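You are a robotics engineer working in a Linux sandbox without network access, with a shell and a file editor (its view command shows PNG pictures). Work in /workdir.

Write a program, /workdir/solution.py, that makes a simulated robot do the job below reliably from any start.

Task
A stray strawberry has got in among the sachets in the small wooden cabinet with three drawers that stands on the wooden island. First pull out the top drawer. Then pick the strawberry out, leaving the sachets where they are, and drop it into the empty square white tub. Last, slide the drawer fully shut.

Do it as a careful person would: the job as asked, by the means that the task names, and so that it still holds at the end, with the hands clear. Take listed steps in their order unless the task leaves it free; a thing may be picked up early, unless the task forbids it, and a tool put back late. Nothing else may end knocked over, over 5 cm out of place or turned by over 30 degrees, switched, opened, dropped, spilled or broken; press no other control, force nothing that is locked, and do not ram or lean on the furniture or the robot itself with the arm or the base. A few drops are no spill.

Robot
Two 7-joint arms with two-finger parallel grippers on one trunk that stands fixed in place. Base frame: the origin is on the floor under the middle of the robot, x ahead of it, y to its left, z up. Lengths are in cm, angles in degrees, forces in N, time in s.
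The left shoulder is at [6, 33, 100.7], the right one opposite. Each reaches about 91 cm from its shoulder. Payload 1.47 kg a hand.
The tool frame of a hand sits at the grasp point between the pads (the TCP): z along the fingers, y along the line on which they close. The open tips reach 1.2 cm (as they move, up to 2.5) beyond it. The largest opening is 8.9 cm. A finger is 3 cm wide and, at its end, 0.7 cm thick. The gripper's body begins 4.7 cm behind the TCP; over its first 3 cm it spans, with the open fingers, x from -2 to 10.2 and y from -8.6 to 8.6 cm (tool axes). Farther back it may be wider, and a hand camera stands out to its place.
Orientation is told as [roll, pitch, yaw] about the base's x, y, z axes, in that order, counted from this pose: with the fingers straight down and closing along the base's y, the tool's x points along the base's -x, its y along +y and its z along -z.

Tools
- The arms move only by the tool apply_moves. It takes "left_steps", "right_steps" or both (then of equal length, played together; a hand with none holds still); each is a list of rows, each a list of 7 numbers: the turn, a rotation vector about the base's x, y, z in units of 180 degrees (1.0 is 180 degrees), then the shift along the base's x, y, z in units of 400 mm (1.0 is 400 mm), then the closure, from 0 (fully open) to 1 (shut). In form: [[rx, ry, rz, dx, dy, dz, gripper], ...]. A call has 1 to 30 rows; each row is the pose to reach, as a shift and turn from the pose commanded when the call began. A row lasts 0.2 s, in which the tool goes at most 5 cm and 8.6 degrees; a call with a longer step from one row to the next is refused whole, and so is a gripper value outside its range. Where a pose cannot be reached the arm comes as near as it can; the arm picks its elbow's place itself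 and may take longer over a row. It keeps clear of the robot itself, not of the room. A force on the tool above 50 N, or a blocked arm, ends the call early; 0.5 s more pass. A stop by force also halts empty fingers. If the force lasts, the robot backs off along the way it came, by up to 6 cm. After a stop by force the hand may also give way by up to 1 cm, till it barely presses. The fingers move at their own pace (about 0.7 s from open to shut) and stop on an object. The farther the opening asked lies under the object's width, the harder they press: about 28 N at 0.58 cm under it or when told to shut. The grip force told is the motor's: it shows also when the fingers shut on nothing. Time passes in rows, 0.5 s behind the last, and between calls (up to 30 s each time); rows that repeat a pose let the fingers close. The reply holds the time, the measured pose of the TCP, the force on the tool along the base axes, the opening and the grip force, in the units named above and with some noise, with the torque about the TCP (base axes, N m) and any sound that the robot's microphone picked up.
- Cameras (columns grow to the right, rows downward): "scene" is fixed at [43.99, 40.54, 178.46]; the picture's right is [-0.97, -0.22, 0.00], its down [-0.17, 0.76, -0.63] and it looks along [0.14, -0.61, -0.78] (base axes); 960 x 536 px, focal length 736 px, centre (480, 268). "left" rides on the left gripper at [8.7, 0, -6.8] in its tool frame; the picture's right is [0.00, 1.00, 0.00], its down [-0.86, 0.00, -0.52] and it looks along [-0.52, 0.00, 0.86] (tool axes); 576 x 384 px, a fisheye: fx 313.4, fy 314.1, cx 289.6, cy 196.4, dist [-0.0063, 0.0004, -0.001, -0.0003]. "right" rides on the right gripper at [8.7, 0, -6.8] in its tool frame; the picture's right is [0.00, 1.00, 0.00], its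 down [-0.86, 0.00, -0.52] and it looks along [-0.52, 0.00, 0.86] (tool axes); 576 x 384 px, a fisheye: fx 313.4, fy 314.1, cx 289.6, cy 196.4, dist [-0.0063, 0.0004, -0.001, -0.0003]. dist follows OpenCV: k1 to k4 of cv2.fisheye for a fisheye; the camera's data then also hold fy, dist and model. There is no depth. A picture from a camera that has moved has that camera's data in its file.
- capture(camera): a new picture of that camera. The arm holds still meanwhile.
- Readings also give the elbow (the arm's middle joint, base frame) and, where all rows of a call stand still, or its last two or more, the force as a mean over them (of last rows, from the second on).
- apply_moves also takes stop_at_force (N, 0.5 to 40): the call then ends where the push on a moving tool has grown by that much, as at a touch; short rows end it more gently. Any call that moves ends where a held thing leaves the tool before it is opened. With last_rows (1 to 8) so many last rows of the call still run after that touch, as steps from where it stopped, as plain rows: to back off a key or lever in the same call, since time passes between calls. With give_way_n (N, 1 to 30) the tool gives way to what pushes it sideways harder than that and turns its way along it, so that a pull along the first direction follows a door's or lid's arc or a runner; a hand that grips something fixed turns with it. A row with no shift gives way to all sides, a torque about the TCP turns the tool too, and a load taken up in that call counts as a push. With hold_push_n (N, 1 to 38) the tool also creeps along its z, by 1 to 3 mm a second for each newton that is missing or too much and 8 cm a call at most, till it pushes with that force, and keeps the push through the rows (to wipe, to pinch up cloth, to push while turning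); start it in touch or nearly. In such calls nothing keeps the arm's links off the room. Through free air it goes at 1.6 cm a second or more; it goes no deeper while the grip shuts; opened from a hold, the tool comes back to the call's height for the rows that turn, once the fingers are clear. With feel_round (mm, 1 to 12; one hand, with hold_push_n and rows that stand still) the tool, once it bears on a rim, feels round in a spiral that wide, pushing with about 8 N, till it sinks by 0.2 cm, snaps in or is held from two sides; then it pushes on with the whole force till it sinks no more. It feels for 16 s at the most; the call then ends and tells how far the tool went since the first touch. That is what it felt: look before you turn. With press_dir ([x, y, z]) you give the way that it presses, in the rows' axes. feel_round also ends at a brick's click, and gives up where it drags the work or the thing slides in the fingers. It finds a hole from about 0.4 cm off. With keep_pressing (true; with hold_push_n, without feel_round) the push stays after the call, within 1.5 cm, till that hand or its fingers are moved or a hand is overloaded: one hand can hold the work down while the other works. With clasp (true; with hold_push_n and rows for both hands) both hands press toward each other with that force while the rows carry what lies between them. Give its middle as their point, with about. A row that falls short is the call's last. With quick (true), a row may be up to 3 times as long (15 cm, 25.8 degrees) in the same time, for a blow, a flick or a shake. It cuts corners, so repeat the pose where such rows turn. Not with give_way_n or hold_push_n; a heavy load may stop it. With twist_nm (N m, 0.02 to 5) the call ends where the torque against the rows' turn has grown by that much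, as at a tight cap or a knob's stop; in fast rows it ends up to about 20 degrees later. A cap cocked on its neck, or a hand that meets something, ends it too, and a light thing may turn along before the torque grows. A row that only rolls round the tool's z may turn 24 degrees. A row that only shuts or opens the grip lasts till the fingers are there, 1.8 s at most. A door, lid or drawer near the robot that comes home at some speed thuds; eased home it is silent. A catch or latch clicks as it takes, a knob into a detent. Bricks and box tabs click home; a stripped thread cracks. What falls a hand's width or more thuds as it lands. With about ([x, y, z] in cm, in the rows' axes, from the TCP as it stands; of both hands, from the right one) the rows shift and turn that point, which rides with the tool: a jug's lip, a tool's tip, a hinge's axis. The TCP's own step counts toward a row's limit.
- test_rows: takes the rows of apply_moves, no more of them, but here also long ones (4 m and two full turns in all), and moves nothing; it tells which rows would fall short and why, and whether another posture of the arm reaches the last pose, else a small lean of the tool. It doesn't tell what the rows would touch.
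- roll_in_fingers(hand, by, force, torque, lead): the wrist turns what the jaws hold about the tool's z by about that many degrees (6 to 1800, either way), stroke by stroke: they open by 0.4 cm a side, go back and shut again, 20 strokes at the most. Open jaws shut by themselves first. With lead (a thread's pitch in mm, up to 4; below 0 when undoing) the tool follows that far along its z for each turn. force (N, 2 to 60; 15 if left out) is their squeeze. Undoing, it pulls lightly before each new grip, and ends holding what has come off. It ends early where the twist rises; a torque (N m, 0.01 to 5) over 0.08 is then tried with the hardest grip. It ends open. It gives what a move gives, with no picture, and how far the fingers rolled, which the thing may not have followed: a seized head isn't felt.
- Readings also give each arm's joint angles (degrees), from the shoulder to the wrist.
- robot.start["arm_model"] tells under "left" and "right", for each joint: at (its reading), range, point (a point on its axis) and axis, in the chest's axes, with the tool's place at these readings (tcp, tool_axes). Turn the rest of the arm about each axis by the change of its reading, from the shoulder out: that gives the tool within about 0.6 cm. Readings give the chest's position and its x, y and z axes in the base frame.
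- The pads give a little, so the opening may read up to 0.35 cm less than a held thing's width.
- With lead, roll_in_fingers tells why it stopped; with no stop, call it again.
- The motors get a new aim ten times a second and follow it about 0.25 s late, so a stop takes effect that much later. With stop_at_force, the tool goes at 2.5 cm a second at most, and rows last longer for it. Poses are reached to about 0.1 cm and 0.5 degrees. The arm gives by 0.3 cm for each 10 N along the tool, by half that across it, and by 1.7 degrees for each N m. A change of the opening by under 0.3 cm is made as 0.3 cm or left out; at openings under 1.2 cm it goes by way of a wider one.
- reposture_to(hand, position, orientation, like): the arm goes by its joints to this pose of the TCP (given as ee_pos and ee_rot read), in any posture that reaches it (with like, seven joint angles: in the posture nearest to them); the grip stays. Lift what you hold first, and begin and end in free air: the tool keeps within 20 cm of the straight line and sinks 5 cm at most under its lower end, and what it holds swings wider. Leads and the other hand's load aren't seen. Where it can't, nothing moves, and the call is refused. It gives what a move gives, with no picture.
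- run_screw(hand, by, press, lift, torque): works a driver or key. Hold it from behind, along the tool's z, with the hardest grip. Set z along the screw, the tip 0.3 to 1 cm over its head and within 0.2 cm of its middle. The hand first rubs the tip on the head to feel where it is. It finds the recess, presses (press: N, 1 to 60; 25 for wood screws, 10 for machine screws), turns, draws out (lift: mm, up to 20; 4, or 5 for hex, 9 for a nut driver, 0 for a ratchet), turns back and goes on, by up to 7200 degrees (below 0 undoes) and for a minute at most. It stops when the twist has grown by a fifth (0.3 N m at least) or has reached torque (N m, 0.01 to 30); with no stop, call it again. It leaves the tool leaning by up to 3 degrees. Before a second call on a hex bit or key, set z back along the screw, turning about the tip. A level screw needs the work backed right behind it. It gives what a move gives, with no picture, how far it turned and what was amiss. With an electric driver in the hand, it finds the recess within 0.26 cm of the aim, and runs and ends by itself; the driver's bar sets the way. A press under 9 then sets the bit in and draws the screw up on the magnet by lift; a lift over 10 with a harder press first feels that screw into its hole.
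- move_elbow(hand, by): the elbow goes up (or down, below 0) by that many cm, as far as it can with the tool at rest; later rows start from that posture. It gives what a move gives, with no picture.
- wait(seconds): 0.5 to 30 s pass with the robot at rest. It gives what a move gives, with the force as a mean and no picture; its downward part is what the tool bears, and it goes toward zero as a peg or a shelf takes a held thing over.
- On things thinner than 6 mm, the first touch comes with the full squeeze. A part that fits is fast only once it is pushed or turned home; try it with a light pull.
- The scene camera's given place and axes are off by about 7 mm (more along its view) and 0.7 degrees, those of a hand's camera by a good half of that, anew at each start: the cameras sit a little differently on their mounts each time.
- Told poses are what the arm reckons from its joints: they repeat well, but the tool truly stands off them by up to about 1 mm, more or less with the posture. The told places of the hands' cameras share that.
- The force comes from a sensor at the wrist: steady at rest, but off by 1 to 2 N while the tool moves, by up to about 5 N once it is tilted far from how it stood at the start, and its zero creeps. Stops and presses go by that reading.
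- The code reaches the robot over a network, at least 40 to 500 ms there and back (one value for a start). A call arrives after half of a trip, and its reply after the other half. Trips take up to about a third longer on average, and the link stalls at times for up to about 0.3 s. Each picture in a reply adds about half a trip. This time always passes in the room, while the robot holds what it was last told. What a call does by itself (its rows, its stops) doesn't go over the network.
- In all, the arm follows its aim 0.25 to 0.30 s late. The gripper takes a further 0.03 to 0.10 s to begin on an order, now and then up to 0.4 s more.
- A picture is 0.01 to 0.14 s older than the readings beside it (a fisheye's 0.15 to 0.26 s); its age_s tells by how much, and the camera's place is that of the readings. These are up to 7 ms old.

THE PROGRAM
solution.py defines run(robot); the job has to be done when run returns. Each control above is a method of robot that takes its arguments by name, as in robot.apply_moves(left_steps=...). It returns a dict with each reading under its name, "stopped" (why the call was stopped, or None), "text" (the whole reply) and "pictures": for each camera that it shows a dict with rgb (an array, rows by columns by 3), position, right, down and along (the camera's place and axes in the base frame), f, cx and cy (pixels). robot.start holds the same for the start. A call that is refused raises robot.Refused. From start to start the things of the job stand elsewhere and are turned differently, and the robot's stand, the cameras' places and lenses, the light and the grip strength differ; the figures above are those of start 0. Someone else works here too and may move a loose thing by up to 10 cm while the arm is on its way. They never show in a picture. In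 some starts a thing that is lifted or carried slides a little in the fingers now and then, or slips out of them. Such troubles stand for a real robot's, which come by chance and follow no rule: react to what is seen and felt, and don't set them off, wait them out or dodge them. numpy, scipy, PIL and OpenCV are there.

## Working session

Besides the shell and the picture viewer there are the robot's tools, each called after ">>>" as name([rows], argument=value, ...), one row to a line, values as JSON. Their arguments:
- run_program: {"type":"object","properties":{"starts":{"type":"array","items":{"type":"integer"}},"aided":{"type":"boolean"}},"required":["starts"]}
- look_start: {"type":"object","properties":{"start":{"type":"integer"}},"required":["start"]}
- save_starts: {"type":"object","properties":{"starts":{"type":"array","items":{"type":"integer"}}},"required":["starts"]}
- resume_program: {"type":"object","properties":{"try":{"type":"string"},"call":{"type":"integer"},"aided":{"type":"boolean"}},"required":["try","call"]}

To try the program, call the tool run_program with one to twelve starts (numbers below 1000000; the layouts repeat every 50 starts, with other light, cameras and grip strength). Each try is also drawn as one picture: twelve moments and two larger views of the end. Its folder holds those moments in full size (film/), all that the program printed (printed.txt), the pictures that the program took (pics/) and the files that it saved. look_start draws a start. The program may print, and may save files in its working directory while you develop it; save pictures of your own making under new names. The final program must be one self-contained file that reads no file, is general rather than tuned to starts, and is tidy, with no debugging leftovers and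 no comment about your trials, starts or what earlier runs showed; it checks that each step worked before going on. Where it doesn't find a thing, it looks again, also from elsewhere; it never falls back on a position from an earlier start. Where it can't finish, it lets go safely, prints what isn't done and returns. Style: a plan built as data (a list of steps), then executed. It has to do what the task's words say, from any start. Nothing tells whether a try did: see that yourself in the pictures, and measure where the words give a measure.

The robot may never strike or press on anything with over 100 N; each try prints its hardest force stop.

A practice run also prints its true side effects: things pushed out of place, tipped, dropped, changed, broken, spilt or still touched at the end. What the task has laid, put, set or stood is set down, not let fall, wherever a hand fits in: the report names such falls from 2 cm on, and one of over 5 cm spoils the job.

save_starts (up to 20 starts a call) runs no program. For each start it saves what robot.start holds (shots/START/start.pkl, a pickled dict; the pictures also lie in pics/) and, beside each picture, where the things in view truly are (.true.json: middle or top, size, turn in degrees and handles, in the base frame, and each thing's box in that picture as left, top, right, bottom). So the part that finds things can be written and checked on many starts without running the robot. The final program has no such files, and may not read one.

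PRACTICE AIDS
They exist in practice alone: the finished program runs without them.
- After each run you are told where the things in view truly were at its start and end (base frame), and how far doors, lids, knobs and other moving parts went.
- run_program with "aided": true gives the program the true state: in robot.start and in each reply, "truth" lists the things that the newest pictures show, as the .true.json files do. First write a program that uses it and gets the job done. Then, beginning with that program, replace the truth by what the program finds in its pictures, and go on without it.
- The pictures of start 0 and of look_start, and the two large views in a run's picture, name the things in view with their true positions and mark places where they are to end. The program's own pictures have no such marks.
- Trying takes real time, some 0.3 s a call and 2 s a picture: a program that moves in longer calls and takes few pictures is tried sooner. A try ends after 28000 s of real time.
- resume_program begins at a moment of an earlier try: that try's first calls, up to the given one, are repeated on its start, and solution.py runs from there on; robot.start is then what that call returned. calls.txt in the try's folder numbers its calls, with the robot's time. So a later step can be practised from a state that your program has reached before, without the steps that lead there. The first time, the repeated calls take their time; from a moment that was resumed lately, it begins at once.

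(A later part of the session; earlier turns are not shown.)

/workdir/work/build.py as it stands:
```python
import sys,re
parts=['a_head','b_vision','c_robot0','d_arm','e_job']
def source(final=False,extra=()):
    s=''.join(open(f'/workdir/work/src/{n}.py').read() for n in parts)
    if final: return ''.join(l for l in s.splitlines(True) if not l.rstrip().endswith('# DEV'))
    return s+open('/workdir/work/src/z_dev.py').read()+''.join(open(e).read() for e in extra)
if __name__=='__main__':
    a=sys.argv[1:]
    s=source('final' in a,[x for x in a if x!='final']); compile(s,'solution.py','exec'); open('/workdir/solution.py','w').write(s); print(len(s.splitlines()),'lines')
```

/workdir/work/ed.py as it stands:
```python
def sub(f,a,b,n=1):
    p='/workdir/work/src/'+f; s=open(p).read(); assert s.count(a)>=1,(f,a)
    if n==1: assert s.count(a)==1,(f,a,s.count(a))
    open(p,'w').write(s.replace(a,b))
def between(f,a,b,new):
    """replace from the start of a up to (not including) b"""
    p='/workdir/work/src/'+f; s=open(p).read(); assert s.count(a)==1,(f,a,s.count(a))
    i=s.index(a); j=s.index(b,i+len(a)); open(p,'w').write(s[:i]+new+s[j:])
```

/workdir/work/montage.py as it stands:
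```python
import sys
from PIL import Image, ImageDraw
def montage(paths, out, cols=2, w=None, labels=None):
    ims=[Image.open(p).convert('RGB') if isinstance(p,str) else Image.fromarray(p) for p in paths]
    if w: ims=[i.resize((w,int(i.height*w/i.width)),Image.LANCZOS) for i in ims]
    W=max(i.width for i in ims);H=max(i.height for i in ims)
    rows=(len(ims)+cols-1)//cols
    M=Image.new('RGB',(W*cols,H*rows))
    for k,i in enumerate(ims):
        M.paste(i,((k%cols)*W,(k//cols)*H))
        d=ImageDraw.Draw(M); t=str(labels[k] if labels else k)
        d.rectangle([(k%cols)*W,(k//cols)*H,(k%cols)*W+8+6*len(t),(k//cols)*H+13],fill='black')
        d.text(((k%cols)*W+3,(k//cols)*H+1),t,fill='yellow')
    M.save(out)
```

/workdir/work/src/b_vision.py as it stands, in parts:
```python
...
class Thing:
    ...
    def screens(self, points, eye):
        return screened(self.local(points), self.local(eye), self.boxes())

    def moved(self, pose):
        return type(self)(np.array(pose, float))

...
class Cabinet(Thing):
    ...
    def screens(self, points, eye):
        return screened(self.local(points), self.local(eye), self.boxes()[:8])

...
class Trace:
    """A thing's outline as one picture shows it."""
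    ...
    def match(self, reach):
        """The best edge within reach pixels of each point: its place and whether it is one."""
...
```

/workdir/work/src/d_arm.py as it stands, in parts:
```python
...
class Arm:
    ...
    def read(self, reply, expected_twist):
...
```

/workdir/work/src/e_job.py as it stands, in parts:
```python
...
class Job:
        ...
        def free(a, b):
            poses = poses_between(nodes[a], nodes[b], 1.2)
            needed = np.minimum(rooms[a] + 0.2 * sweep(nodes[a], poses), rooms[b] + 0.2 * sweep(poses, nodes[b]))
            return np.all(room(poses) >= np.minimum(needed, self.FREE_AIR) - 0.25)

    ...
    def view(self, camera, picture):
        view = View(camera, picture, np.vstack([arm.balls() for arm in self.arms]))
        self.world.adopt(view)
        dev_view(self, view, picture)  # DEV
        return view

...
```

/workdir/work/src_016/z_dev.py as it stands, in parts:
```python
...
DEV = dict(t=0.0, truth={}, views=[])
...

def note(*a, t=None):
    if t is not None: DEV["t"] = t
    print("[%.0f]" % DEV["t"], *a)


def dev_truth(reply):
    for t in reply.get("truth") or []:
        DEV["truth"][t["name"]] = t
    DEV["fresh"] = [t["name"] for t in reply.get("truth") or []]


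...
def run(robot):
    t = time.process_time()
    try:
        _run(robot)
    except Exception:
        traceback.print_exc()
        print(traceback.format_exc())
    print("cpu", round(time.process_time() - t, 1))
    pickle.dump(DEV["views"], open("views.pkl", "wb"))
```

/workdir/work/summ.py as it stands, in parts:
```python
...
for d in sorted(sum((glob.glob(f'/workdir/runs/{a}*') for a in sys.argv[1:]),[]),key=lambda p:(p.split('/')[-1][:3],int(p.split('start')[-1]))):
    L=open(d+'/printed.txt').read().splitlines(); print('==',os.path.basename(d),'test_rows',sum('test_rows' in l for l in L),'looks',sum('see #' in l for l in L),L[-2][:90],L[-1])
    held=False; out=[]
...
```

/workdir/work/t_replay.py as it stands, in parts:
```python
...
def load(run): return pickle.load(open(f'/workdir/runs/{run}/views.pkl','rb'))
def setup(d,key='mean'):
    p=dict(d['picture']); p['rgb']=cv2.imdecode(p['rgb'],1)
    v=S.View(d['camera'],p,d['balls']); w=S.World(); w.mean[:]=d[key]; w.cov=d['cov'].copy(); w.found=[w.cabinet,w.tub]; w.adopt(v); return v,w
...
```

```bash
cd /workdir/work; sed -n 1,330p src/e_job.py
```

```text
# ---------------------------------------------------------------- the job

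Approach = namedtuple("Approach", "entry target")


class Berry(namedtuple("Berry", "place position silhouette", defaults=(None, None))):
    """Where the strawberry is, and the second moments of its silhouette when it was last seen."""

    def width(self, direction):
        return float(np.clip(4 * np.sqrt(direction @ self.silhouette @ direction), *BERRY_WIDTHS))

    def yaw(self):
        """The bearing of its long axis, which lies level."""
        ray, _, longest = np.linalg.eigh(self.silhouette)[1].T
        return bearing(longest * ray[2] - ray * longest[2])


class Job:
    """What is known of the scene, and the actions and checks that the plan is made of."""

    HANDLE_OPENING = 4.0
    BERRY_OPENING = 4.6
    SQUEEZE = 0.48
    GIVE_WAY = 2.0
    GENTLE_GRIP = 1.5
    FREE_AIR = 1.5

    def __init__(self, robot):
        self.robot = robot
        self.arms = [Arm(robot, side) for side in ("left", "right")]
        self.arm = None
        self.world = World()
        self.cabinet, self.tub = self.world.cabinet, self.world.tub
        self.cabinet_home = None
        self.other_reds = []
        self.lost_over = None
        self.berry = Berry("drawer")
        self.grasp = None
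        self.way_out = None
        self.pushed_home = False

    # -------- moving

    def shape(self, opening, spacing):
        """The hand's surface, with the strawberry if it holds it."""
        points = hand_shape(opening, spacing)
        if self.holds_berry():
            ball = unit(grid(*[[-1, -0.4, 0.4, 1]] * 3)) * (BERRY_RADIUS + 0.15)
            points = np.vstack([points, ball + self.berry.position])
        return points

    def clearance(self, poses, shape, handle=True):
        """How far the hand stays from the cabinet, the tub and the island at each pose."""
        result = []
        for batch in np.array_split(poses, len(poses) // 100 + 1):
            points = shape @ tool_axes(batch).transpose(0, 2, 1) + batch[:, None, :3]
            gaps = [points[..., 2] - ISLAND_TOP]
            if self.cabinet in self.world.found:
                gaps.append(box_distance(self.cabinet.local(points), self.cabinet.boxes(handle)))
            if self.tub in self.world.found:
                gaps.append(self.tub.distance(points))
            result.append(np.min(gaps, (0, 2)))
        return np.concatenate(result)

    def routes(self, goal):
        """Ways through free air from the hand's pose to the goal, the shortest first."""
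        arm, shape = self.arm, self.shape(max(self.arm.opening, self.arm.asked_opening), 1.2)

        def room(poses):
            return np.minimum(self.clearance(poses, shape), arm.spare_reach(poses) + 1.0)

        out = -self.cabinet.inward
        aside = np.cross(UP, out)
        ends = [arm.pose, goal]
        nodes = np.array(ends + [
            np.r_[end[:3] + shift, attitude[3:]] for end in ends for attitude in ends + [sum(ends) / 2]
            for shift in (5 * UP, 13 * UP, -8 * tool_axes(end)[:, 2], 8 * out, 16 * out,
                          10 * out + 6 * UP, 12 * aside, -12 * aside)])
        rooms = np.minimum(room(nodes), self.FREE_AIR)
        vias = [k for k in range(2, len(nodes)) if rooms[k] >= self.FREE_AIR]
        lengths = sweep(nodes[:, None], nodes) + 3.0
        ways = [(0, *via, 1) for count in range(3) for via in itertools.permutations(vias, count)]
        ways.sort(key=lambda way: lengths[way[:-1], way[1:]].sum())

        @functools.lru_cache(None)
        def free(a, b):
            poses = poses_between(nodes[a], nodes[b], 1.2)
            needed = np.minimum(rooms[a] + 0.2 * sweep(nodes[a], poses), rooms[b] + 0.2 * sweep(poses, nodes[b]))
            return np.all(room(poses) >= np.minimum(needed, self.FREE_AIR) - 0.25)

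        for way in ways:
            if all(map(free, way[:-1], way[1:])):
                yield list(nodes[list(way[1:])])

    def try_travel(self, choices):
        """Go to the first pose of the first choice whose poses can all be reached; returns it."""
        for choice in itertools.islice(choices, 8):
            for route in itertools.islice(self.routes(choice[0]), 2):
                if self.arm.can_follow(route + list(choice[1:])):
                    for pose in route:
                        self.arm.go(pose, 1.8 if self.holds_berry() else 2.5)
                    return choice
        return None

    def travel(self, choices):
        """As try_travel, but if the arm's posture stands in the way, unwind it and try again."""
        arm = self.arm
        choices, again = itertools.tee(choices)
        choice = self.try_travel(choices)
        again = list(itertools.islice(again, 8)) if choice is None else []
        if again:
            azimuth = arm.toward(again[0][0][:3])
            self.try_travel([np.r_[arm.shoulder + distance * heading(azimuth) + rise * UP, arm.pose[3:]]]
                            for distance, rise in grid([35, 42], [30, 20]))
            if self.hands_clear():
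                arm.unwind(azimuth)
                choice = self.try_travel(again)
        if choice is None:
            raise Trouble(f"the {arm.side} hand finds no free way")
        return choice

    def approaches(self, poses, costs, entries, shape, margin, handle=True):
        """The clear and reachable ones of these poses, cheapest first, each with an entry."""
        for target in poses[np.argsort(costs)[:200]]:
            for entry in entries(target):
                line = poses_between(entry, target, 0.5)
                if self.arm.spare_reach(line).min() > 0.2 and self.clearance(line, shape, handle).min() > margin:
                    note("approach", target.round(1), "spare %.1f clear %.2f" % (self.arm.spare_reach(line).min(), self.clearance(line, shape, handle).min()))  # DEV
                    yield Approach(entry, target)
                    break

    def enter(self, approach):
        """Feel the way from the entry to the target, ready to stop at a touch."""
        self.way_out = approach.entry
        for attempt in range(3):
            before = self.arm.force
            stopped = self.arm.move(approach.target, 0.4, stop_at_force=3.5)
            if not stopped:
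                return
            if np.linalg.norm(self.arm.force - before) > 2.0:
                break
        raise Trouble(f"the hand met something: {stopped}")

    def leave(self):
        way_out, self.way_out = self.way_out, None
        if way_out is not None:
            self.arm.go(way_out, 0.8)

    def park(self, arm):
        """Hold a hand high up at the robot's side, out of the way."""
        for ahead, twist in itertools.product((18, 26), (arm.pose[5], 0.0)):
            pose = np.r_[arm.shoulder + [ahead, 8 * arm.sign, 28], 0, 0, twist]
            if arm.can_follow([pose]):
                arm.go(pose)
                return

    def choose_arm(self, source):
        """Work with the arm that reaches both this point and the tub best."""
        def strain(arm):
            rim = self.tub.point(0, 0, Tub.HEIGHT + 2)
            at_tub = arm.spare_reach(arm.poses(rim, [0, 0, 4], [50, 65, 80], arm.toward(rim), 180)).max()
            at_source = arm.spare_reach(arm.poses(source, [0, 0, 2], 20, self.cabinet.yaw, 180))[0]
            return 100 * (at_tub < 0.5) - min(at_source, 4) - 0.1 * at_tub

        best = min(self.arms, key=strain)
        note("arms", [round(strain(a), 1) for a in self.arms])  # DEV
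        if best is not self.arm:
            if self.arm is not None:
                self.stand_clear()
            self.arm = best
            self.park(next(arm for arm in self.arms if arm is not best))

    # -------- looking

    def view(self, camera, picture):
        view = View(camera, picture, np.vstack([arm.balls() for arm in self.arms]))
        self.world.adopt(view)
        dev_view(self, view, picture)  # DEV
        return view

    def look(self, camera=None):
        camera = camera or self.arm.side
        reply = self.robot.capture(camera=camera)
        dev_truth(reply)  # DEV
        return self.view(camera, reply["pictures"][camera])

    def look_at(self, point, tilt, distance, azimuth=None, roll=180):
        """Look at a point with the hand's camera, from as near this attitude as may be."""
        arm = self.arm
        azimuth = arm.toward(point) if azimuth is None else azimuth
        changes = grid([-20, -10, 0, 10, 20, 30], [-40, -20, 0, 20, 40], [-4, 0, 6, 12, 20, 30])
        changes = changes[tilt + changes[:, 0] <= 90]
        sights = CAMERA_PLACE + np.outer(distance + changes[:, 2], CAMERA_SIGHT)
        poses = arm.poses(point, sights, tilt + changes[:, 0], azimuth + changes[:, 1], roll)
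        eyes = poses[:, :3] + tool_axes(poses) @ CAMERA_PLACE
        costs = np.abs(changes) @ [1.0, 0.5, 2.0] + 0.1 * sweep(arm.pose, poses)
        for thing in self.world.found:
            costs += 100 * thing.screens(eyes, point)
        good = (arm.spare_reach(poses) > 1.5) & (self.clearance(poses, self.shape(arm.opening, 1.2)) > 2.5)
        self.travel([pose] for pose in poses[good][np.argsort(costs[good])])
        return self.look()

    def track(self, view, thing):
        """Update a thing's pose from a picture; search for it if it isn't where it was."""
        fits = self.world.follow(view, thing)
        dev_track(self, view, thing, fits)  # DEV
        if fits is False:
            views = [view] if view.camera == "scene" else [view, self.look("scene")]
            fits = self.world.find(views, thing, near=thing.pose[:2].copy())
            dev_track(self, view, thing, ("find", fits))  # DEV
        return fits

    def search_for(self, thing):
        """Look round for a thing with the scene camera and then with each hand's camera."""
        if self.world.find([self.look("scene")], thing):
            return
        working = self.arm
        for arm in [working] if working else self.arms:
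            self.arm = arm
            for azimuth in (0, -35, 35, -70, 70):
                pose = arm.poses(arm.shoulder + 42 * heading(azimuth) + 32 * UP, [0, 0, 0], 65, azimuth, 180)[0]
                with contextlib.suppress(Trouble):
                    self.travel([[pose]])
                    if self.world.find([self.look()], thing):
                        self.arm = working
                        return
            if not working:
                self.park(arm)
        self.arm = working
        raise Trouble(f"the {thing.name} is nowhere to be seen")

    def see_cabinet(self, view):
        if not self.track(view, self.cabinet):
            view = self.look_at(self.cabinet.point(-3, 0, 30), 70, 34, self.cabinet.yaw)
            if not self.track(view, self.cabinet):
                self.search_for(self.cabinet)

    def see_tub(self, view):
        if not self.track(view, self.tub):
            view = self.look_at(self.tub.point(0, 0, Tub.HEIGHT), 70, 28)
            if not self.track(view, self.tub):
                self.search_for(self.tub)

    def berries(self, view):
        """Where the picture shows a strawberry lying, the likeliest first."""
        cabinet, tub, found = self.cabinet, self.tub, []
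        tray, top = cabinet.tray(), cabinet.CARCASS
        beds = [("drawer", cabinet, Cabinet.TRAY_FLOOR, tray[:, :2]),
                ("cabinet", cabinet, top[1, 2], top[:, :2]),
                ("tub", tub, Tub.FLOOR, [-Tub.HALF + 1, Tub.HALF - 1]),
                ("island", tub, 0.0, [[-70, -70], [70, 70]])]
        for spot in view.red_spots():
            for place, thing, height, (low, high) in beds:
                distance = (thing.point(0, 0, height + BERRY_RADIUS)[2] - view.eye[2]) / spot.ray[2]
                position = view.eye + distance * spot.ray
                size = distance * spot.radius / BERRY_MEAN_RADIUS
                local = thing.local(position)[:2]
                if distance < 0 or np.any(local < low) or np.any(local > high):
                    continue
                hidden = any(other.screens(position[None] + UP, view.eye)[0] for other in (cabinet, tub))
                if place in ("drawer", "tub"):
                    likely = 0.35 < size < 1.35
                else:
                    likely = (0.8 < size < 1.2 and spot.roundness > 0.65 and spot.fill > 0.85
                              and self.could_have_rolled_to(position))
                note("  spot", place, position.round(2), "size %.2f round %.2f fill %.2f" % (size, spot.roundness, spot.fill), "hidden" * int(hidden), "likely" * int(likely)) if likely or (0.7 < size < 1.3 and spot.fill > 0.75 and spot.roundness > 0.55) else 0  # DEV
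                if likely and not hidden:
                    berry = Berry(place, position, spot.spread * distance ** 2)
                    found.append((abs(size - 1) + (place == "island"), berry))
                    break
        return [berry for _, berry in sorted(found, key=lambda pair: pair[0])]

    def could_have_rolled_to(self, position):
        """Whether this is near where the strawberry was lost, and nothing red was there before."""
        if self.lost_over is None or np.linalg.norm(position[:2] - self.lost_over[:2]) > 35:
            return False
        return all(np.linalg.norm(np.cross(position - eye, ray)) > 2.5 for eye, ray in self.other_reds)

    def lose_berry(self):
        self.berry = Berry("lost")
        self.lost_over = np.r_[self.arm.pose[:2], ISLAND_TOP]

    def outlooks(self):
        """What to look at for the strawberry, as arguments of look_at; None is the scene camera."""
        cabinet = self.cabinet
        tray = cabinet.point(-0.5 * cabinet.travel, 0, Cabinet.TRAY_FLOOR + 1)
        floor = self.tub.point(0, 0, 3)
        in_drawer = [(tray, 35, 21, cabinet.yaw), (tray, 60, 24, cabinet.yaw)]
        in_tub = [(floor, 35, 26), (floor, 55, 30)]
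        if self.berry.place == "drawer" or self.lost_over is None:
            return in_drawer + in_tub + [None]
        around = [(self.lost_over + turn(UP * cabinet.yaw) @ shift, 55, 38)
                  for shift in ([0, 0, 0], [0, 18, 0], [0, -14, 0], [-14, 0, 0])]
        if self.berry.position is not None:
            around.insert(0, (self.berry.position, 45, 24))
            return around + in_tub + in_drawer
        if self.tub.distance(self.lost_over + 5 * UP) < 6:
            return in_tub + [None] + around + in_drawer + [None]
        return [None] + in_drawer[:1] + in_tub[:1] + around + in_drawer[1:] + in_tub[1:] + [None]

    def find_berry(self):
        """Look for the strawberry where it should be, then wherever it may have fallen."""
        for outlook in self.outlooks():
            try:
                view = self.look_at(*outlook) if outlook else self.look("scene")
            except Trouble:
                continue
            self.world.follow(view, self.cabinet)
            dev_track(self, view, self.cabinet, "")  # DEV
            if not self.drawer_out():
                raise Trouble("the drawer is not open")
            for berry in self.berries(view):
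                self.berry = berry
                return
        self.berry = Berry("lost")
        raise Trouble("the strawberry is nowhere to be seen")

    # -------- the drawer

    def handle_holds(self, stroke):
        """Ways to take the handle from which it can be moved inward by stroke."""
        arm, cabinet = self.arm, self.cabinet
        tilt, depth, roll = grid([80, 70, 88, 60], [0.8, 1.3], [90, 270]).T
        poses = arm.poses(cabinet.handle(), np.outer(depth, UP), tilt, cabinet.yaw, roll)
        costs = np.abs(tilt - 78) + 20 * depth + 0.2 * roll
        shape = self.shape(self.HANDLE_OPENING, 0.4)
        for entry, target in self.approaches(poses, costs, lambda pose: [drawn_back(pose, 7)], shape, 0.4, False):
            yield entry, target, shifted(target, stroke * cabinet.inward), shifted(entry, stroke * cabinet.inward)
```

```bash
cd /workdir/work; sed -n 331,700p src/e_job.py; cat t_replay.py t_follow.py
```

```text
    def take_handle(self, stroke):
        arm, cabinet = self.arm, self.cabinet
        arm.set_opening(self.HANDLE_OPENING)
        for attempt in range(4):
            expected = cabinet.handle()
            entry, target = self.travel(self.handle_holds(stroke))[:2]
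            self.see_cabinet(self.look())
            error = cabinet.handle() - expected
            if np.linalg.norm(error) < 0.6 and sweep(arm.pose, entry) < 1:
                self.enter(Approach(entry, shifted(target, error)))
                arm.set_opening(0.0, give_way_n=1.5)
                if not 0.35 < arm.opening < 1.4:
                    raise Trouble("the fingers missed the handle")
                return
        raise Trouble("the handle does not stay in one place")

    def slide(self, distance, pace, **options):
        """Move the held handle inward, or outward if the distance is negative."""
        before = self.arm.pose[:3]
        stopped = self.arm.move(shifted(self.arm.pose, distance * self.cabinet.inward), pace, **options)
        self.way_out = drawn_back(self.arm.pose, 7)
        moved = (self.arm.pose[:3] - before) @ self.cabinet.inward
        travel = np.clip(self.cabinet.travel - moved, 0, Cabinet.FULL_TRAVEL)
        self.cabinet.pose[:2] += (moved + travel - self.cabinet.travel) * self.cabinet.inward[:2]
        self.cabinet.pose[4] = travel
        self.world.doubt(self.cabinet, place=0.2, yaw=0.5, travel=0.2)
        return stopped

    def leave_handle(self):
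        self.arm.set_opening(self.HANDLE_OPENING)
        self.leave()
        self.see_cabinet(self.look())

    def pull(self, distance):
        self.take_handle(-distance)
        self.slide(-distance, 0.7, give_way_n=self.GIVE_WAY)
        self.leave_handle()

    def pull_drawer(self):
        self.see_cabinet(self.look_at(self.cabinet.point(-3, 0, 22), 70, 34, self.cabinet.yaw))
        self.cabinet_home = self.cabinet_home or tuple(self.cabinet.pose[:2])
        self.pull(Cabinet.FULL_TRAVEL - self.cabinet.travel)

    def shut_drawer(self):
        """Ease the drawer home, and push the cabinet back if it was drawn nearer."""
        cabinet = self.cabinet
        drawn = max((self.cabinet_home - cabinet.pose[:2]) @ cabinet.inward[:2], 0.0)
        self.take_handle(cabinet.travel + drawn)
        if cabinet.travel > 1.5:
            self.slide(cabinet.travel - 0.8, 0.7, give_way_n=self.GIVE_WAY)
        self.slide(cabinet.travel + 0.6, 0.1, stop_at_force=3.0)
        if drawn > 1.0:
            self.slide(drawn - 0.3, 0.5, give_way_n=self.GIVE_WAY)
        self.leave_handle()
        self.pushed_home = True

    # -------- the strawberry

    def grasps(self, berry):
        """Clear poses at which the fingers lie on both sides of the strawberry, and their costs."""
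        arm = self.arm
        ahead = self.cabinet.yaw if berry.place == "drawer" else arm.toward(berry.position)
        swings = [0, -7, 7, -15, 15, -30, 30, -50, 50, -70, 70, -90, 90]
        tilt, swing, roll, aside = grid(np.r_[0:30:2.5, 30:71:5], swings, [180, 0], [0, 0.4, 0.8]).T
        headroom = BERRY_RADIUS - Cabinet.SACHET_THICKNESS - 0.12
        sin, cos = np.sin(np.radians(tilt)), np.cos(np.radians(tilt))
        depth = (headroom - (FINGER_HALF_WIDTH - aside) * sin) / cos
        in_tool = np.column_stack([aside * np.cos(np.radians(roll)), 0 * tilt, fingertip(3.0) - depth])
        poses = arm.poses(berry.position, in_tool, tilt, ahead + swing, roll)[depth > 0.35]
        askew = np.abs(wrap(4 * (ahead + swing - berry.yaw()))) / 4
        costs = aside - 3 * depth + 0.02 * np.abs(swing) + 3 * (roll == 0) + 0.1 * np.maximum(askew - 15, 0)
        costs = costs[depth > 0.35]
        clear = self.clearance(poses, self.shape(self.BERRY_OPENING, 0.4))
        costs += 5 * np.maximum(0.65 - clear, 0) + 0.4 * np.maximum(3 - arm.spare_reach(poses), 0)
        return poses[clear > 0.3], costs[clear > 0.3]

    def draw_cabinet_nearer(self, poses):
        """Pull on the open drawer just so far that the cabinet follows and these poses are in reach."""
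        cabinet = self.cabinet
        rim = self.tub.place(self.tub.ring(0, Tub.HEIGHT - 5, 9)[0], self.tub.pose)
        for distance in np.arange(1.0, 14.0, 0.5):
            spare = self.arm.spare_reach(shifted(poses, -distance * cabinet.inward)).max()
            crowded = cabinet.distance(rim + distance * cabinet.inward).min() < 1.0
            if spare > (0.5 if crowded else 1.3):
                note("drag", distance, crowded)  # DEV
                self.pull(distance + Cabinet.FULL_TRAVEL - cabinet.travel)
                return
        raise Trouble("the strawberry is out of reach")

    def sighting(self, berry):
        """The strawberry as the hand's camera sees it now, the nearest to where it was."""
        view = self.look()
        if berry.place == "drawer":
            self.world.follow(view, self.cabinet)
            dev_track(self, view, self.cabinet, "")  # DEV
        return min(self.berries(view), default=None,
                   key=lambda seen: np.linalg.norm(seen.position - berry.position))

    def reach_round_berry(self):
        """Bring the open fingers to both sides of the strawberry; False if it has to be found anew."""
        berry = self.berry
        self.choose_arm(berry.position)
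        arm = self.arm
        poses, costs = self.grasps(berry)
        if not len(poses):
            raise Trouble("there is no room for the fingers round the strawberry")
        reachable = arm.spare_reach(poses) > 0.25
        if not reachable.any() and berry.place == "drawer":
            self.draw_cabinet_nearer(poses)
            return False
        arm.set_opening(self.BERRY_OPENING)
        lean = heading(self.cabinet.yaw if berry.place == "drawer" else arm.toward(berry.position))[:2]

        def entries(pose):
            return [pose + np.r_[0, 0, 8.5, more * lean, 0] for more in (20, 10, 0)] + [drawn_back(pose, 9)]

        shape = self.shape(self.BERRY_OPENING, 0.4)
        entry, target = self.travel(self.approaches(poses[reachable], costs[reachable], entries, shape, 0.29))
        seen = self.sighting(berry)
        if seen is None or np.linalg.norm(seen.position - berry.position) > 0.5:
            return False
        self.enter(Approach(entry, shifted(target, seen.position - berry.position)))
        berry, seen = seen, self.sighting(seen)
        if seen is None or np.linalg.norm(seen.position - berry.position) > 0.7:
            self.leave()
            return False
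        off_centre = (seen.position - arm.pose[:3]) @ arm.axes[:, 1]
        if abs(off_centre) > 0.15:
            arm.go(shifted(arm.pose, off_centre * arm.axes[:, 1]))
        self.berry = seen
        return True

    def pick_berry(self):
        for attempt in range(4):
            self.find_berry()
            if self.berry_in_tub():
                return
            if self.reach_round_berry():
                break
        else:
            raise Trouble("the strawberry does not stay in one place")
        arm = self.arm
        note("width %.2f yaw %.0f" % (4 * np.sqrt(arm.axes[:, 1] @ self.berry.silhouette @ arm.axes[:, 1]), self.berry.yaw()), "cab yaw %.0f" % self.cabinet.yaw)  # DEV
        arm.set_opening(self.berry.width(arm.axes[:, 1]) - self.SQUEEZE)
        if arm.grip_force < self.GENTLE_GRIP and arm.asked_opening > BERRY_WIDTHS[0] - 0.15:
            arm.set_opening(arm.asked_opening - self.SQUEEZE)
        if arm.grip_force < self.GENTLE_GRIP:
            raise Trouble("the fingers closed on nothing")
        self.grasp = self.berry, Approach(self.way_out, arm.pose)
        self.berry = Berry("hand", (self.berry.position - arm.pose[:3]) @ arm.axes)
        self.leave()

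    def put_berry_back(self):
        berry, (entry, target) = self.grasp
        self.travel([[entry]])
        self.enter(Approach(entry, shifted(target, 0.1 * UP)))
        self.arm.set_opening(self.BERRY_OPENING)
        self.berry = berry
        self.leave()

    def releases(self):
        """Approaches that end with the strawberry low over the middle of the tub."""
        arm, middle = self.arm, self.tub.point(0, 0, Tub.HEIGHT)
        tilt, swing, height, short = grid([20, 35, 50, 60, 70, 78, 85], np.arange(-60, 61, 15),
                                          np.arange(-3, 3.1, 1.5), [0, 1.3, 2.6]).T
        azimuth = arm.toward(middle) + swing
        points = middle + np.outer(height, UP) - short[:, None] * heading(azimuth)
        poses = arm.poses(points, self.berry.position, tilt, azimuth, 180)
        shape = self.shape(self.BERRY_OPENING, 0.8)
        clear, spare = self.clearance(poses, shape), arm.spare_reach(poses)
        costs = (0.4 * height + 0.8 * short + 0.02 * np.abs(swing) + 0.02 * np.abs(tilt - 45)
                 + 3 * np.maximum(1.5 - clear, 0) + 0.4 * np.maximum(3 - spare, 0))
        good = (clear > 0.7) & (spare > 0.2)

        def entries(pose):
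            return [shifted(drawn_back(pose, 8), rise * UP) for rise in (2, 0)]

        return self.approaches(poses[good], costs[good], entries, shape, 0.7)

    def reach_over_tub(self):
        """Bring the strawberry over the tub; False if the tub turns out to stand elsewhere."""
        tub = self.tub
        expected = tub.pose.copy()
        approach = self.travel(self.releases())
        self.see_tub(self.look())
        if np.abs(tub.pose - expected)[:3] @ [1, 1, 0.1] > 0.8 or sweep(self.arm.pose, approach.entry) > 1:
            return False
        self.enter(approach)
        view = self.look()
        fits = self.world.follow(view, tub)
        dev_track(self, view, tub, fits)  # DEV
        if fits is False:
            self.leave()
        return fits is not False

    def drop_berry(self):
        self.track(self.look("scene"), self.tub)
        for attempt in range(4):
            if next(self.releases(), None) is None:
                self.put_berry_back()
                raise Trouble(f"the {self.arm.side} hand cannot reach the tub")
            if self.reach_over_tub():
                break
        else:
            raise Trouble("the tub does not stay in one place")
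        self.arm.set_opening(self.BERRY_OPENING)
        self.lose_berry()
        views = [self.look()]
        self.leave()
        views.append(self.look())
        for berry in itertools.chain(*map(self.berries, views)):
            if berry.place == "tub":
                self.berry = berry
                return
        self.find_berry()

    # -------- beginning and end

    def survey(self):
        views = [self.view(camera, picture) for camera, picture in self.robot.start["pictures"].items()]
        for thing in (self.cabinet, self.tub):
            if thing not in self.world.found and not self.world.find(views, thing):
                self.search_for(thing)
            dev_track(self, views[0], thing, "found")  # DEV
        self.other_reds = [(view.eye, spot.ray) for view in views for spot in view.red_spots()]
        self.choose_arm(self.cabinet.point(-0.6 * Cabinet.FULL_TRAVEL, 0, Cabinet.TRAY_FLOOR + BERRY_RADIUS))

    def stand_clear(self):
        arm = self.arm
        tilt, distance = grid([45, 65, 25], [32, 38]).T
        azimuth = arm.toward(arm.pose[:3])
        points = arm.shoulder + np.outer(distance, heading(azimuth)) + 28 * UP
        self.travel([pose] for pose in arm.poses(points, [0, 0, 0], tilt, azimuth, 90))

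    def recover(self):
        """After trouble: note a lost strawberry, let go of all else and back out."""
        arm = self.arm
        if arm is None:
            return
        if self.berry.place == "hand" and not self.holds_berry():
            self.lose_berry()
        if not self.holds_berry():
            arm.set_opening(self.BERRY_OPENING)
        self.world.doubt(self.cabinet, place=0.5, yaw=1.0, travel=0.3)
        self.leave()

    def give_up(self):
        for action in (self.recover, self.put_berry_back, self.stand_clear):
            if self.arm is not None and (action != self.put_berry_back or self.holds_berry()):
                with contextlib.suppress(Trouble, self.robot.Refused):
                    action()

    # -------- checks

    def things_found(self):
        return len(self.world.found) == 2 and self.arm is not None

    def drawer_out(self):
        return self.cabinet.travel > Cabinet.FULL_TRAVEL - 1.0 or self.berry_in_tub()

    def holds_berry(self):
        return self.berry.place == "hand" and self.arm.grip_force > 0.7

    def berry_picked(self):
        return self.holds_berry() or self.berry_in_tub()

    def berry_in_tub(self):
        return self.berry.place == "tub"

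    def drawer_shut(self):
        return self.pushed_home and self.cabinet.travel < 0.3

    def hands_clear(self):
        return self.arm is not None and self.clearance(self.arm.pose[None], self.shape(FULL_OPENING, 1.2))[0] > 10


Step = namedtuple("Step", "goal act done tries")

PLAN = [
    Step("find the cabinet and the tub", Job.survey, Job.things_found, 2),
    Step("pull out the top drawer", Job.pull_drawer, Job.drawer_out, 4),
    Step("pick the strawberry out", Job.pick_berry, Job.berry_picked, 6),
    Step("drop the strawberry into the tub", Job.drop_berry, Job.berry_in_tub, 6),
    Step("slide the drawer shut", Job.shut_drawer, Job.drawer_shut, 4),
    Step("draw the hands clear", Job.stand_clear, Job.hands_clear, 2),
]


def run(robot):
    """Keep working on the first step of the plan that is not done, or has come undone."""
    job, tried = Job(robot), Counter()
    dev_truth(robot.start)  # DEV
    while True:
        undone = [step for step in PLAN if not step.done(job)]
        if not undone:
            print("The job is done.")
            return
        step = undone[0]
        if tried[step.goal] == step.tries:
            job.give_up()
            print("Not done:", "; ".join(step.goal for step in PLAN if not step.done(job)))
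            return
        tried[step.goal] += 1
        print("Step:", step.goal)
        try:
            step.act(job)
        except (Trouble, robot.Refused) as trouble:
            print("Trouble:", trouble)
            with contextlib.suppress(Trouble, robot.Refused):
                job.recover()
import sys,time; sys.path.insert(0,'/workdir')
import solution as S, pickle, cv2, numpy as np
def load(run): return pickle.load(open(f'/workdir/runs/{run}/views.pkl','rb'))
def setup(d,key='mean'):
    p=dict(d['picture']); p['rgb']=cv2.imdecode(p['rgb'],1)
    v=S.View(d['camera'],p,d['balls']); w=S.World(); w.mean[:]=d[key]; w.cov=d['cov'].copy(); w.found=[w.cabinet,w.tub]; w.adopt(v); return v,w
def err(w,thing,T):
    if thing is w.cabinet: d=T['sweetener drawer']; return np.r_[thing.handle()-d['handles'][0],thing.travel-d['now']].round(2)
    return (thing.pose[:2]-T['plastic tub']['centre'][:2]).round(2)
if __name__=='__main__':
    V=load(sys.argv[1])
    for a in sys.argv[2:]:
        k=int(a[1:]); v,w=setup(V[k]); th=w.cabinet if a[0]=='c' else w.tub
        e0=err(w,th,V[k]['truth']); t=time.time(); f=w.follow(v,th)
        print(a,v.camera,f,getattr(w,'last_fit',None),e0,'->',err(w,th,V[k]['truth']),'%.1fs'%(time.time()-t))
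import sys,time,pickle
from data import *
src=''.join(open(f'/workdir/work/src/{n}.py').read() for n in ('a_head','b_vision','c_robot0')); exec(src)
from t_find import balls
from cam import load
from montage import montage
def hb(p,R,w):
    h=hand_shape(w,0.8); h=h[(h[:,2]>-8)&(h[:,0]<5)]
    return np.c_[h@R.T+p,np.full(len(h),0.5)]
def ov(view,w):
    im=np.clip(view.rgb,0,255).astype(np.uint8).copy(); im=(im*(0.6+0.4*view.free[...,None])).astype(np.uint8)
    for th in w.found:
        t=Trace(view,th.moved(th.pose),w.screens(th))
        if t.count:
            e,real=t.match(3.0)
            for p,q,r in zip(t.pixels,e,real):
                good=r and np.linalg.norm(p-q)<1.3
                cv2.circle(im,(int(p[0]*16),int(p[1]*16)),24,(0,255,0) if good else (255,0,255),-1,cv2.LINE_AA,4)
    return im
if __name__=='__main__':
    d,cab,tub=load_start(0); b=balls(d)
    views=[View(c,d['pictures'][c],b) for c in ('scene','left','right')]
    w=World(); w.find(views,w.cabinet); w.find(views,w.tub)
    print(w.cabinet.pose.round(2),w.tub.pose.round(2))
    S=pickle.load(open('/workdir/runs/004_start0/shots.pkl','rb'))
    ims=[]
    for s in S:
        dr=[t for t in s['truth'] if t['name']=='sweetener drawer']
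        h=dr[0]['handles'][0] if dr else None
        if s['cam']!='right': print(s['cam'],h); continue
        if h is not None and h[0]<65 and w.cabinet.travel<5:
            w.cabinet.pose[4]=12; w.doubt(w.cabinet,0.2,0.3,0.4)
        v=View(s['cam'],s['pic'],hb(s['p'],s['R'],s['w']))
        t=time.time(); ok=w.follow(v,w.cabinet); f=w.last_fit; ok2=w.follow(v,w.tub)
        print(ok,f,ok2,w.last_fit,w.cabinet.pose.round(2),w.cabinet.handle().round(2),h,w.tub.pose[:3].round(1),w.mean[12:18].round(2),np.sqrt(np.diag(w.cov))[18:23].round(2),round(time.time()-t,2))
        ims.append(ov(v,w))
    montage(ims[:12],'z.png',3)
```

```bash
cd /workdir/work; cp -r src src_017; python3 - <<'E'
from ed import *
between('z_dev.py','def note(','def dev_truth','''LOG = []
_print = print


def print(*a):
    LOG.append(" ".join(map(str, a)))
    if not LOG[-1].startswith("Step"): _print(*a)


def note(*a, t=None):
    if t is not None: DEV["t"] = t
    LOG.append(" ".join(map(str, ("[%.0f]" % DEV["t"],) + a)))


''')
sub('z_dev.py','''    pickle.dump(DEV["views"], open("views.pkl", "wb"))''','''    open("log.txt", "w").write("\\n".join(LOG) + "\\n")
    pickle.dump(DEV["views"], open("views.pkl", "wb"))''')
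s=open('summ.py').read().replace("open(d+'/printed.txt')","open(d+'/log.txt' if os.path.exists(d+'/log.txt') else d+'/printed.txt')"); open('summ.py','w').write(s)
E
python3 build.py
cat > t_ov.py <<'E'
import sys; from t_replay import *
from montage import montage
def ov(view,w):
    im=np.clip(view.rgb,0,255).astype(np.uint8).copy(); im=(im*(0.6+0.4*view.free[...,None])).astype(np.uint8)
    for th in w.found:
        t=S.Trace(view,th.moved(th.pose),w.screens(th))
        if t.count:
            e,real=t.match(3.0)
            for p,q,r in zip(t.pixels,e,real):
                good=r and np.linalg.norm(p-q)<1.3
                cv2.circle(im,(int(p[0]*16),int(p[1]*16)),24,(0,255,0) if good else (255,0,255),-1,cv2.LINE_AA,4)
    return im
if __name__=='__main__':
    V=load(sys.argv[1]); ims=[]
    for a in sys.argv[2:]:
        v,w=setup(V[int(a[1:])],'mean' if a[0]=='b' else 'after'); ims.append(cv2.resize(ov(v,w),(768,512)) if v.camera!='scene' else cv2.resize(ov(v,w),(768,512)))
    montage(ims,'z.png',2)
E
grep -n "see #" ../runs/017_start21/printed.txt | cut -c1-220; python3 t_ov.py 017_start21 b3 a3 b4 a4
```

```text
1483 lines
2:[0]   see #0 scene cabinet found [0.89, 5.3] [ 55.3  -71.11 -49.44   0.    -0.06] handle err [-0.05  0.12  0.  ] travel true 0.0 berry [58.3, -74.6, 112.4]
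3:[0]   see #0 scene tub found [1.0, 3.7] [ 58.58 -30.58 -54.69   0.01   0.  ] err [-0.02  0.22]
9:[18]   see #3 right cabinet True [0.76, 4.0, 0.76, 4.0] [ 55.05 -71.45 -49.86  -0.01  -0.07] handle err [-0.27 -0.2  -0.01] travel true 0.0 berry [58.3, -74.6, 112.4]
13:[24]   see #4 right cabinet True [0.23, -3.1, 0.79, 2.6] [ 55.71 -71.52 -49.92  -0.01  10.86] handle err [-6.65  8.09 -0.01] travel true 0.0 berry [58.3, -74.6, 112.4]
```

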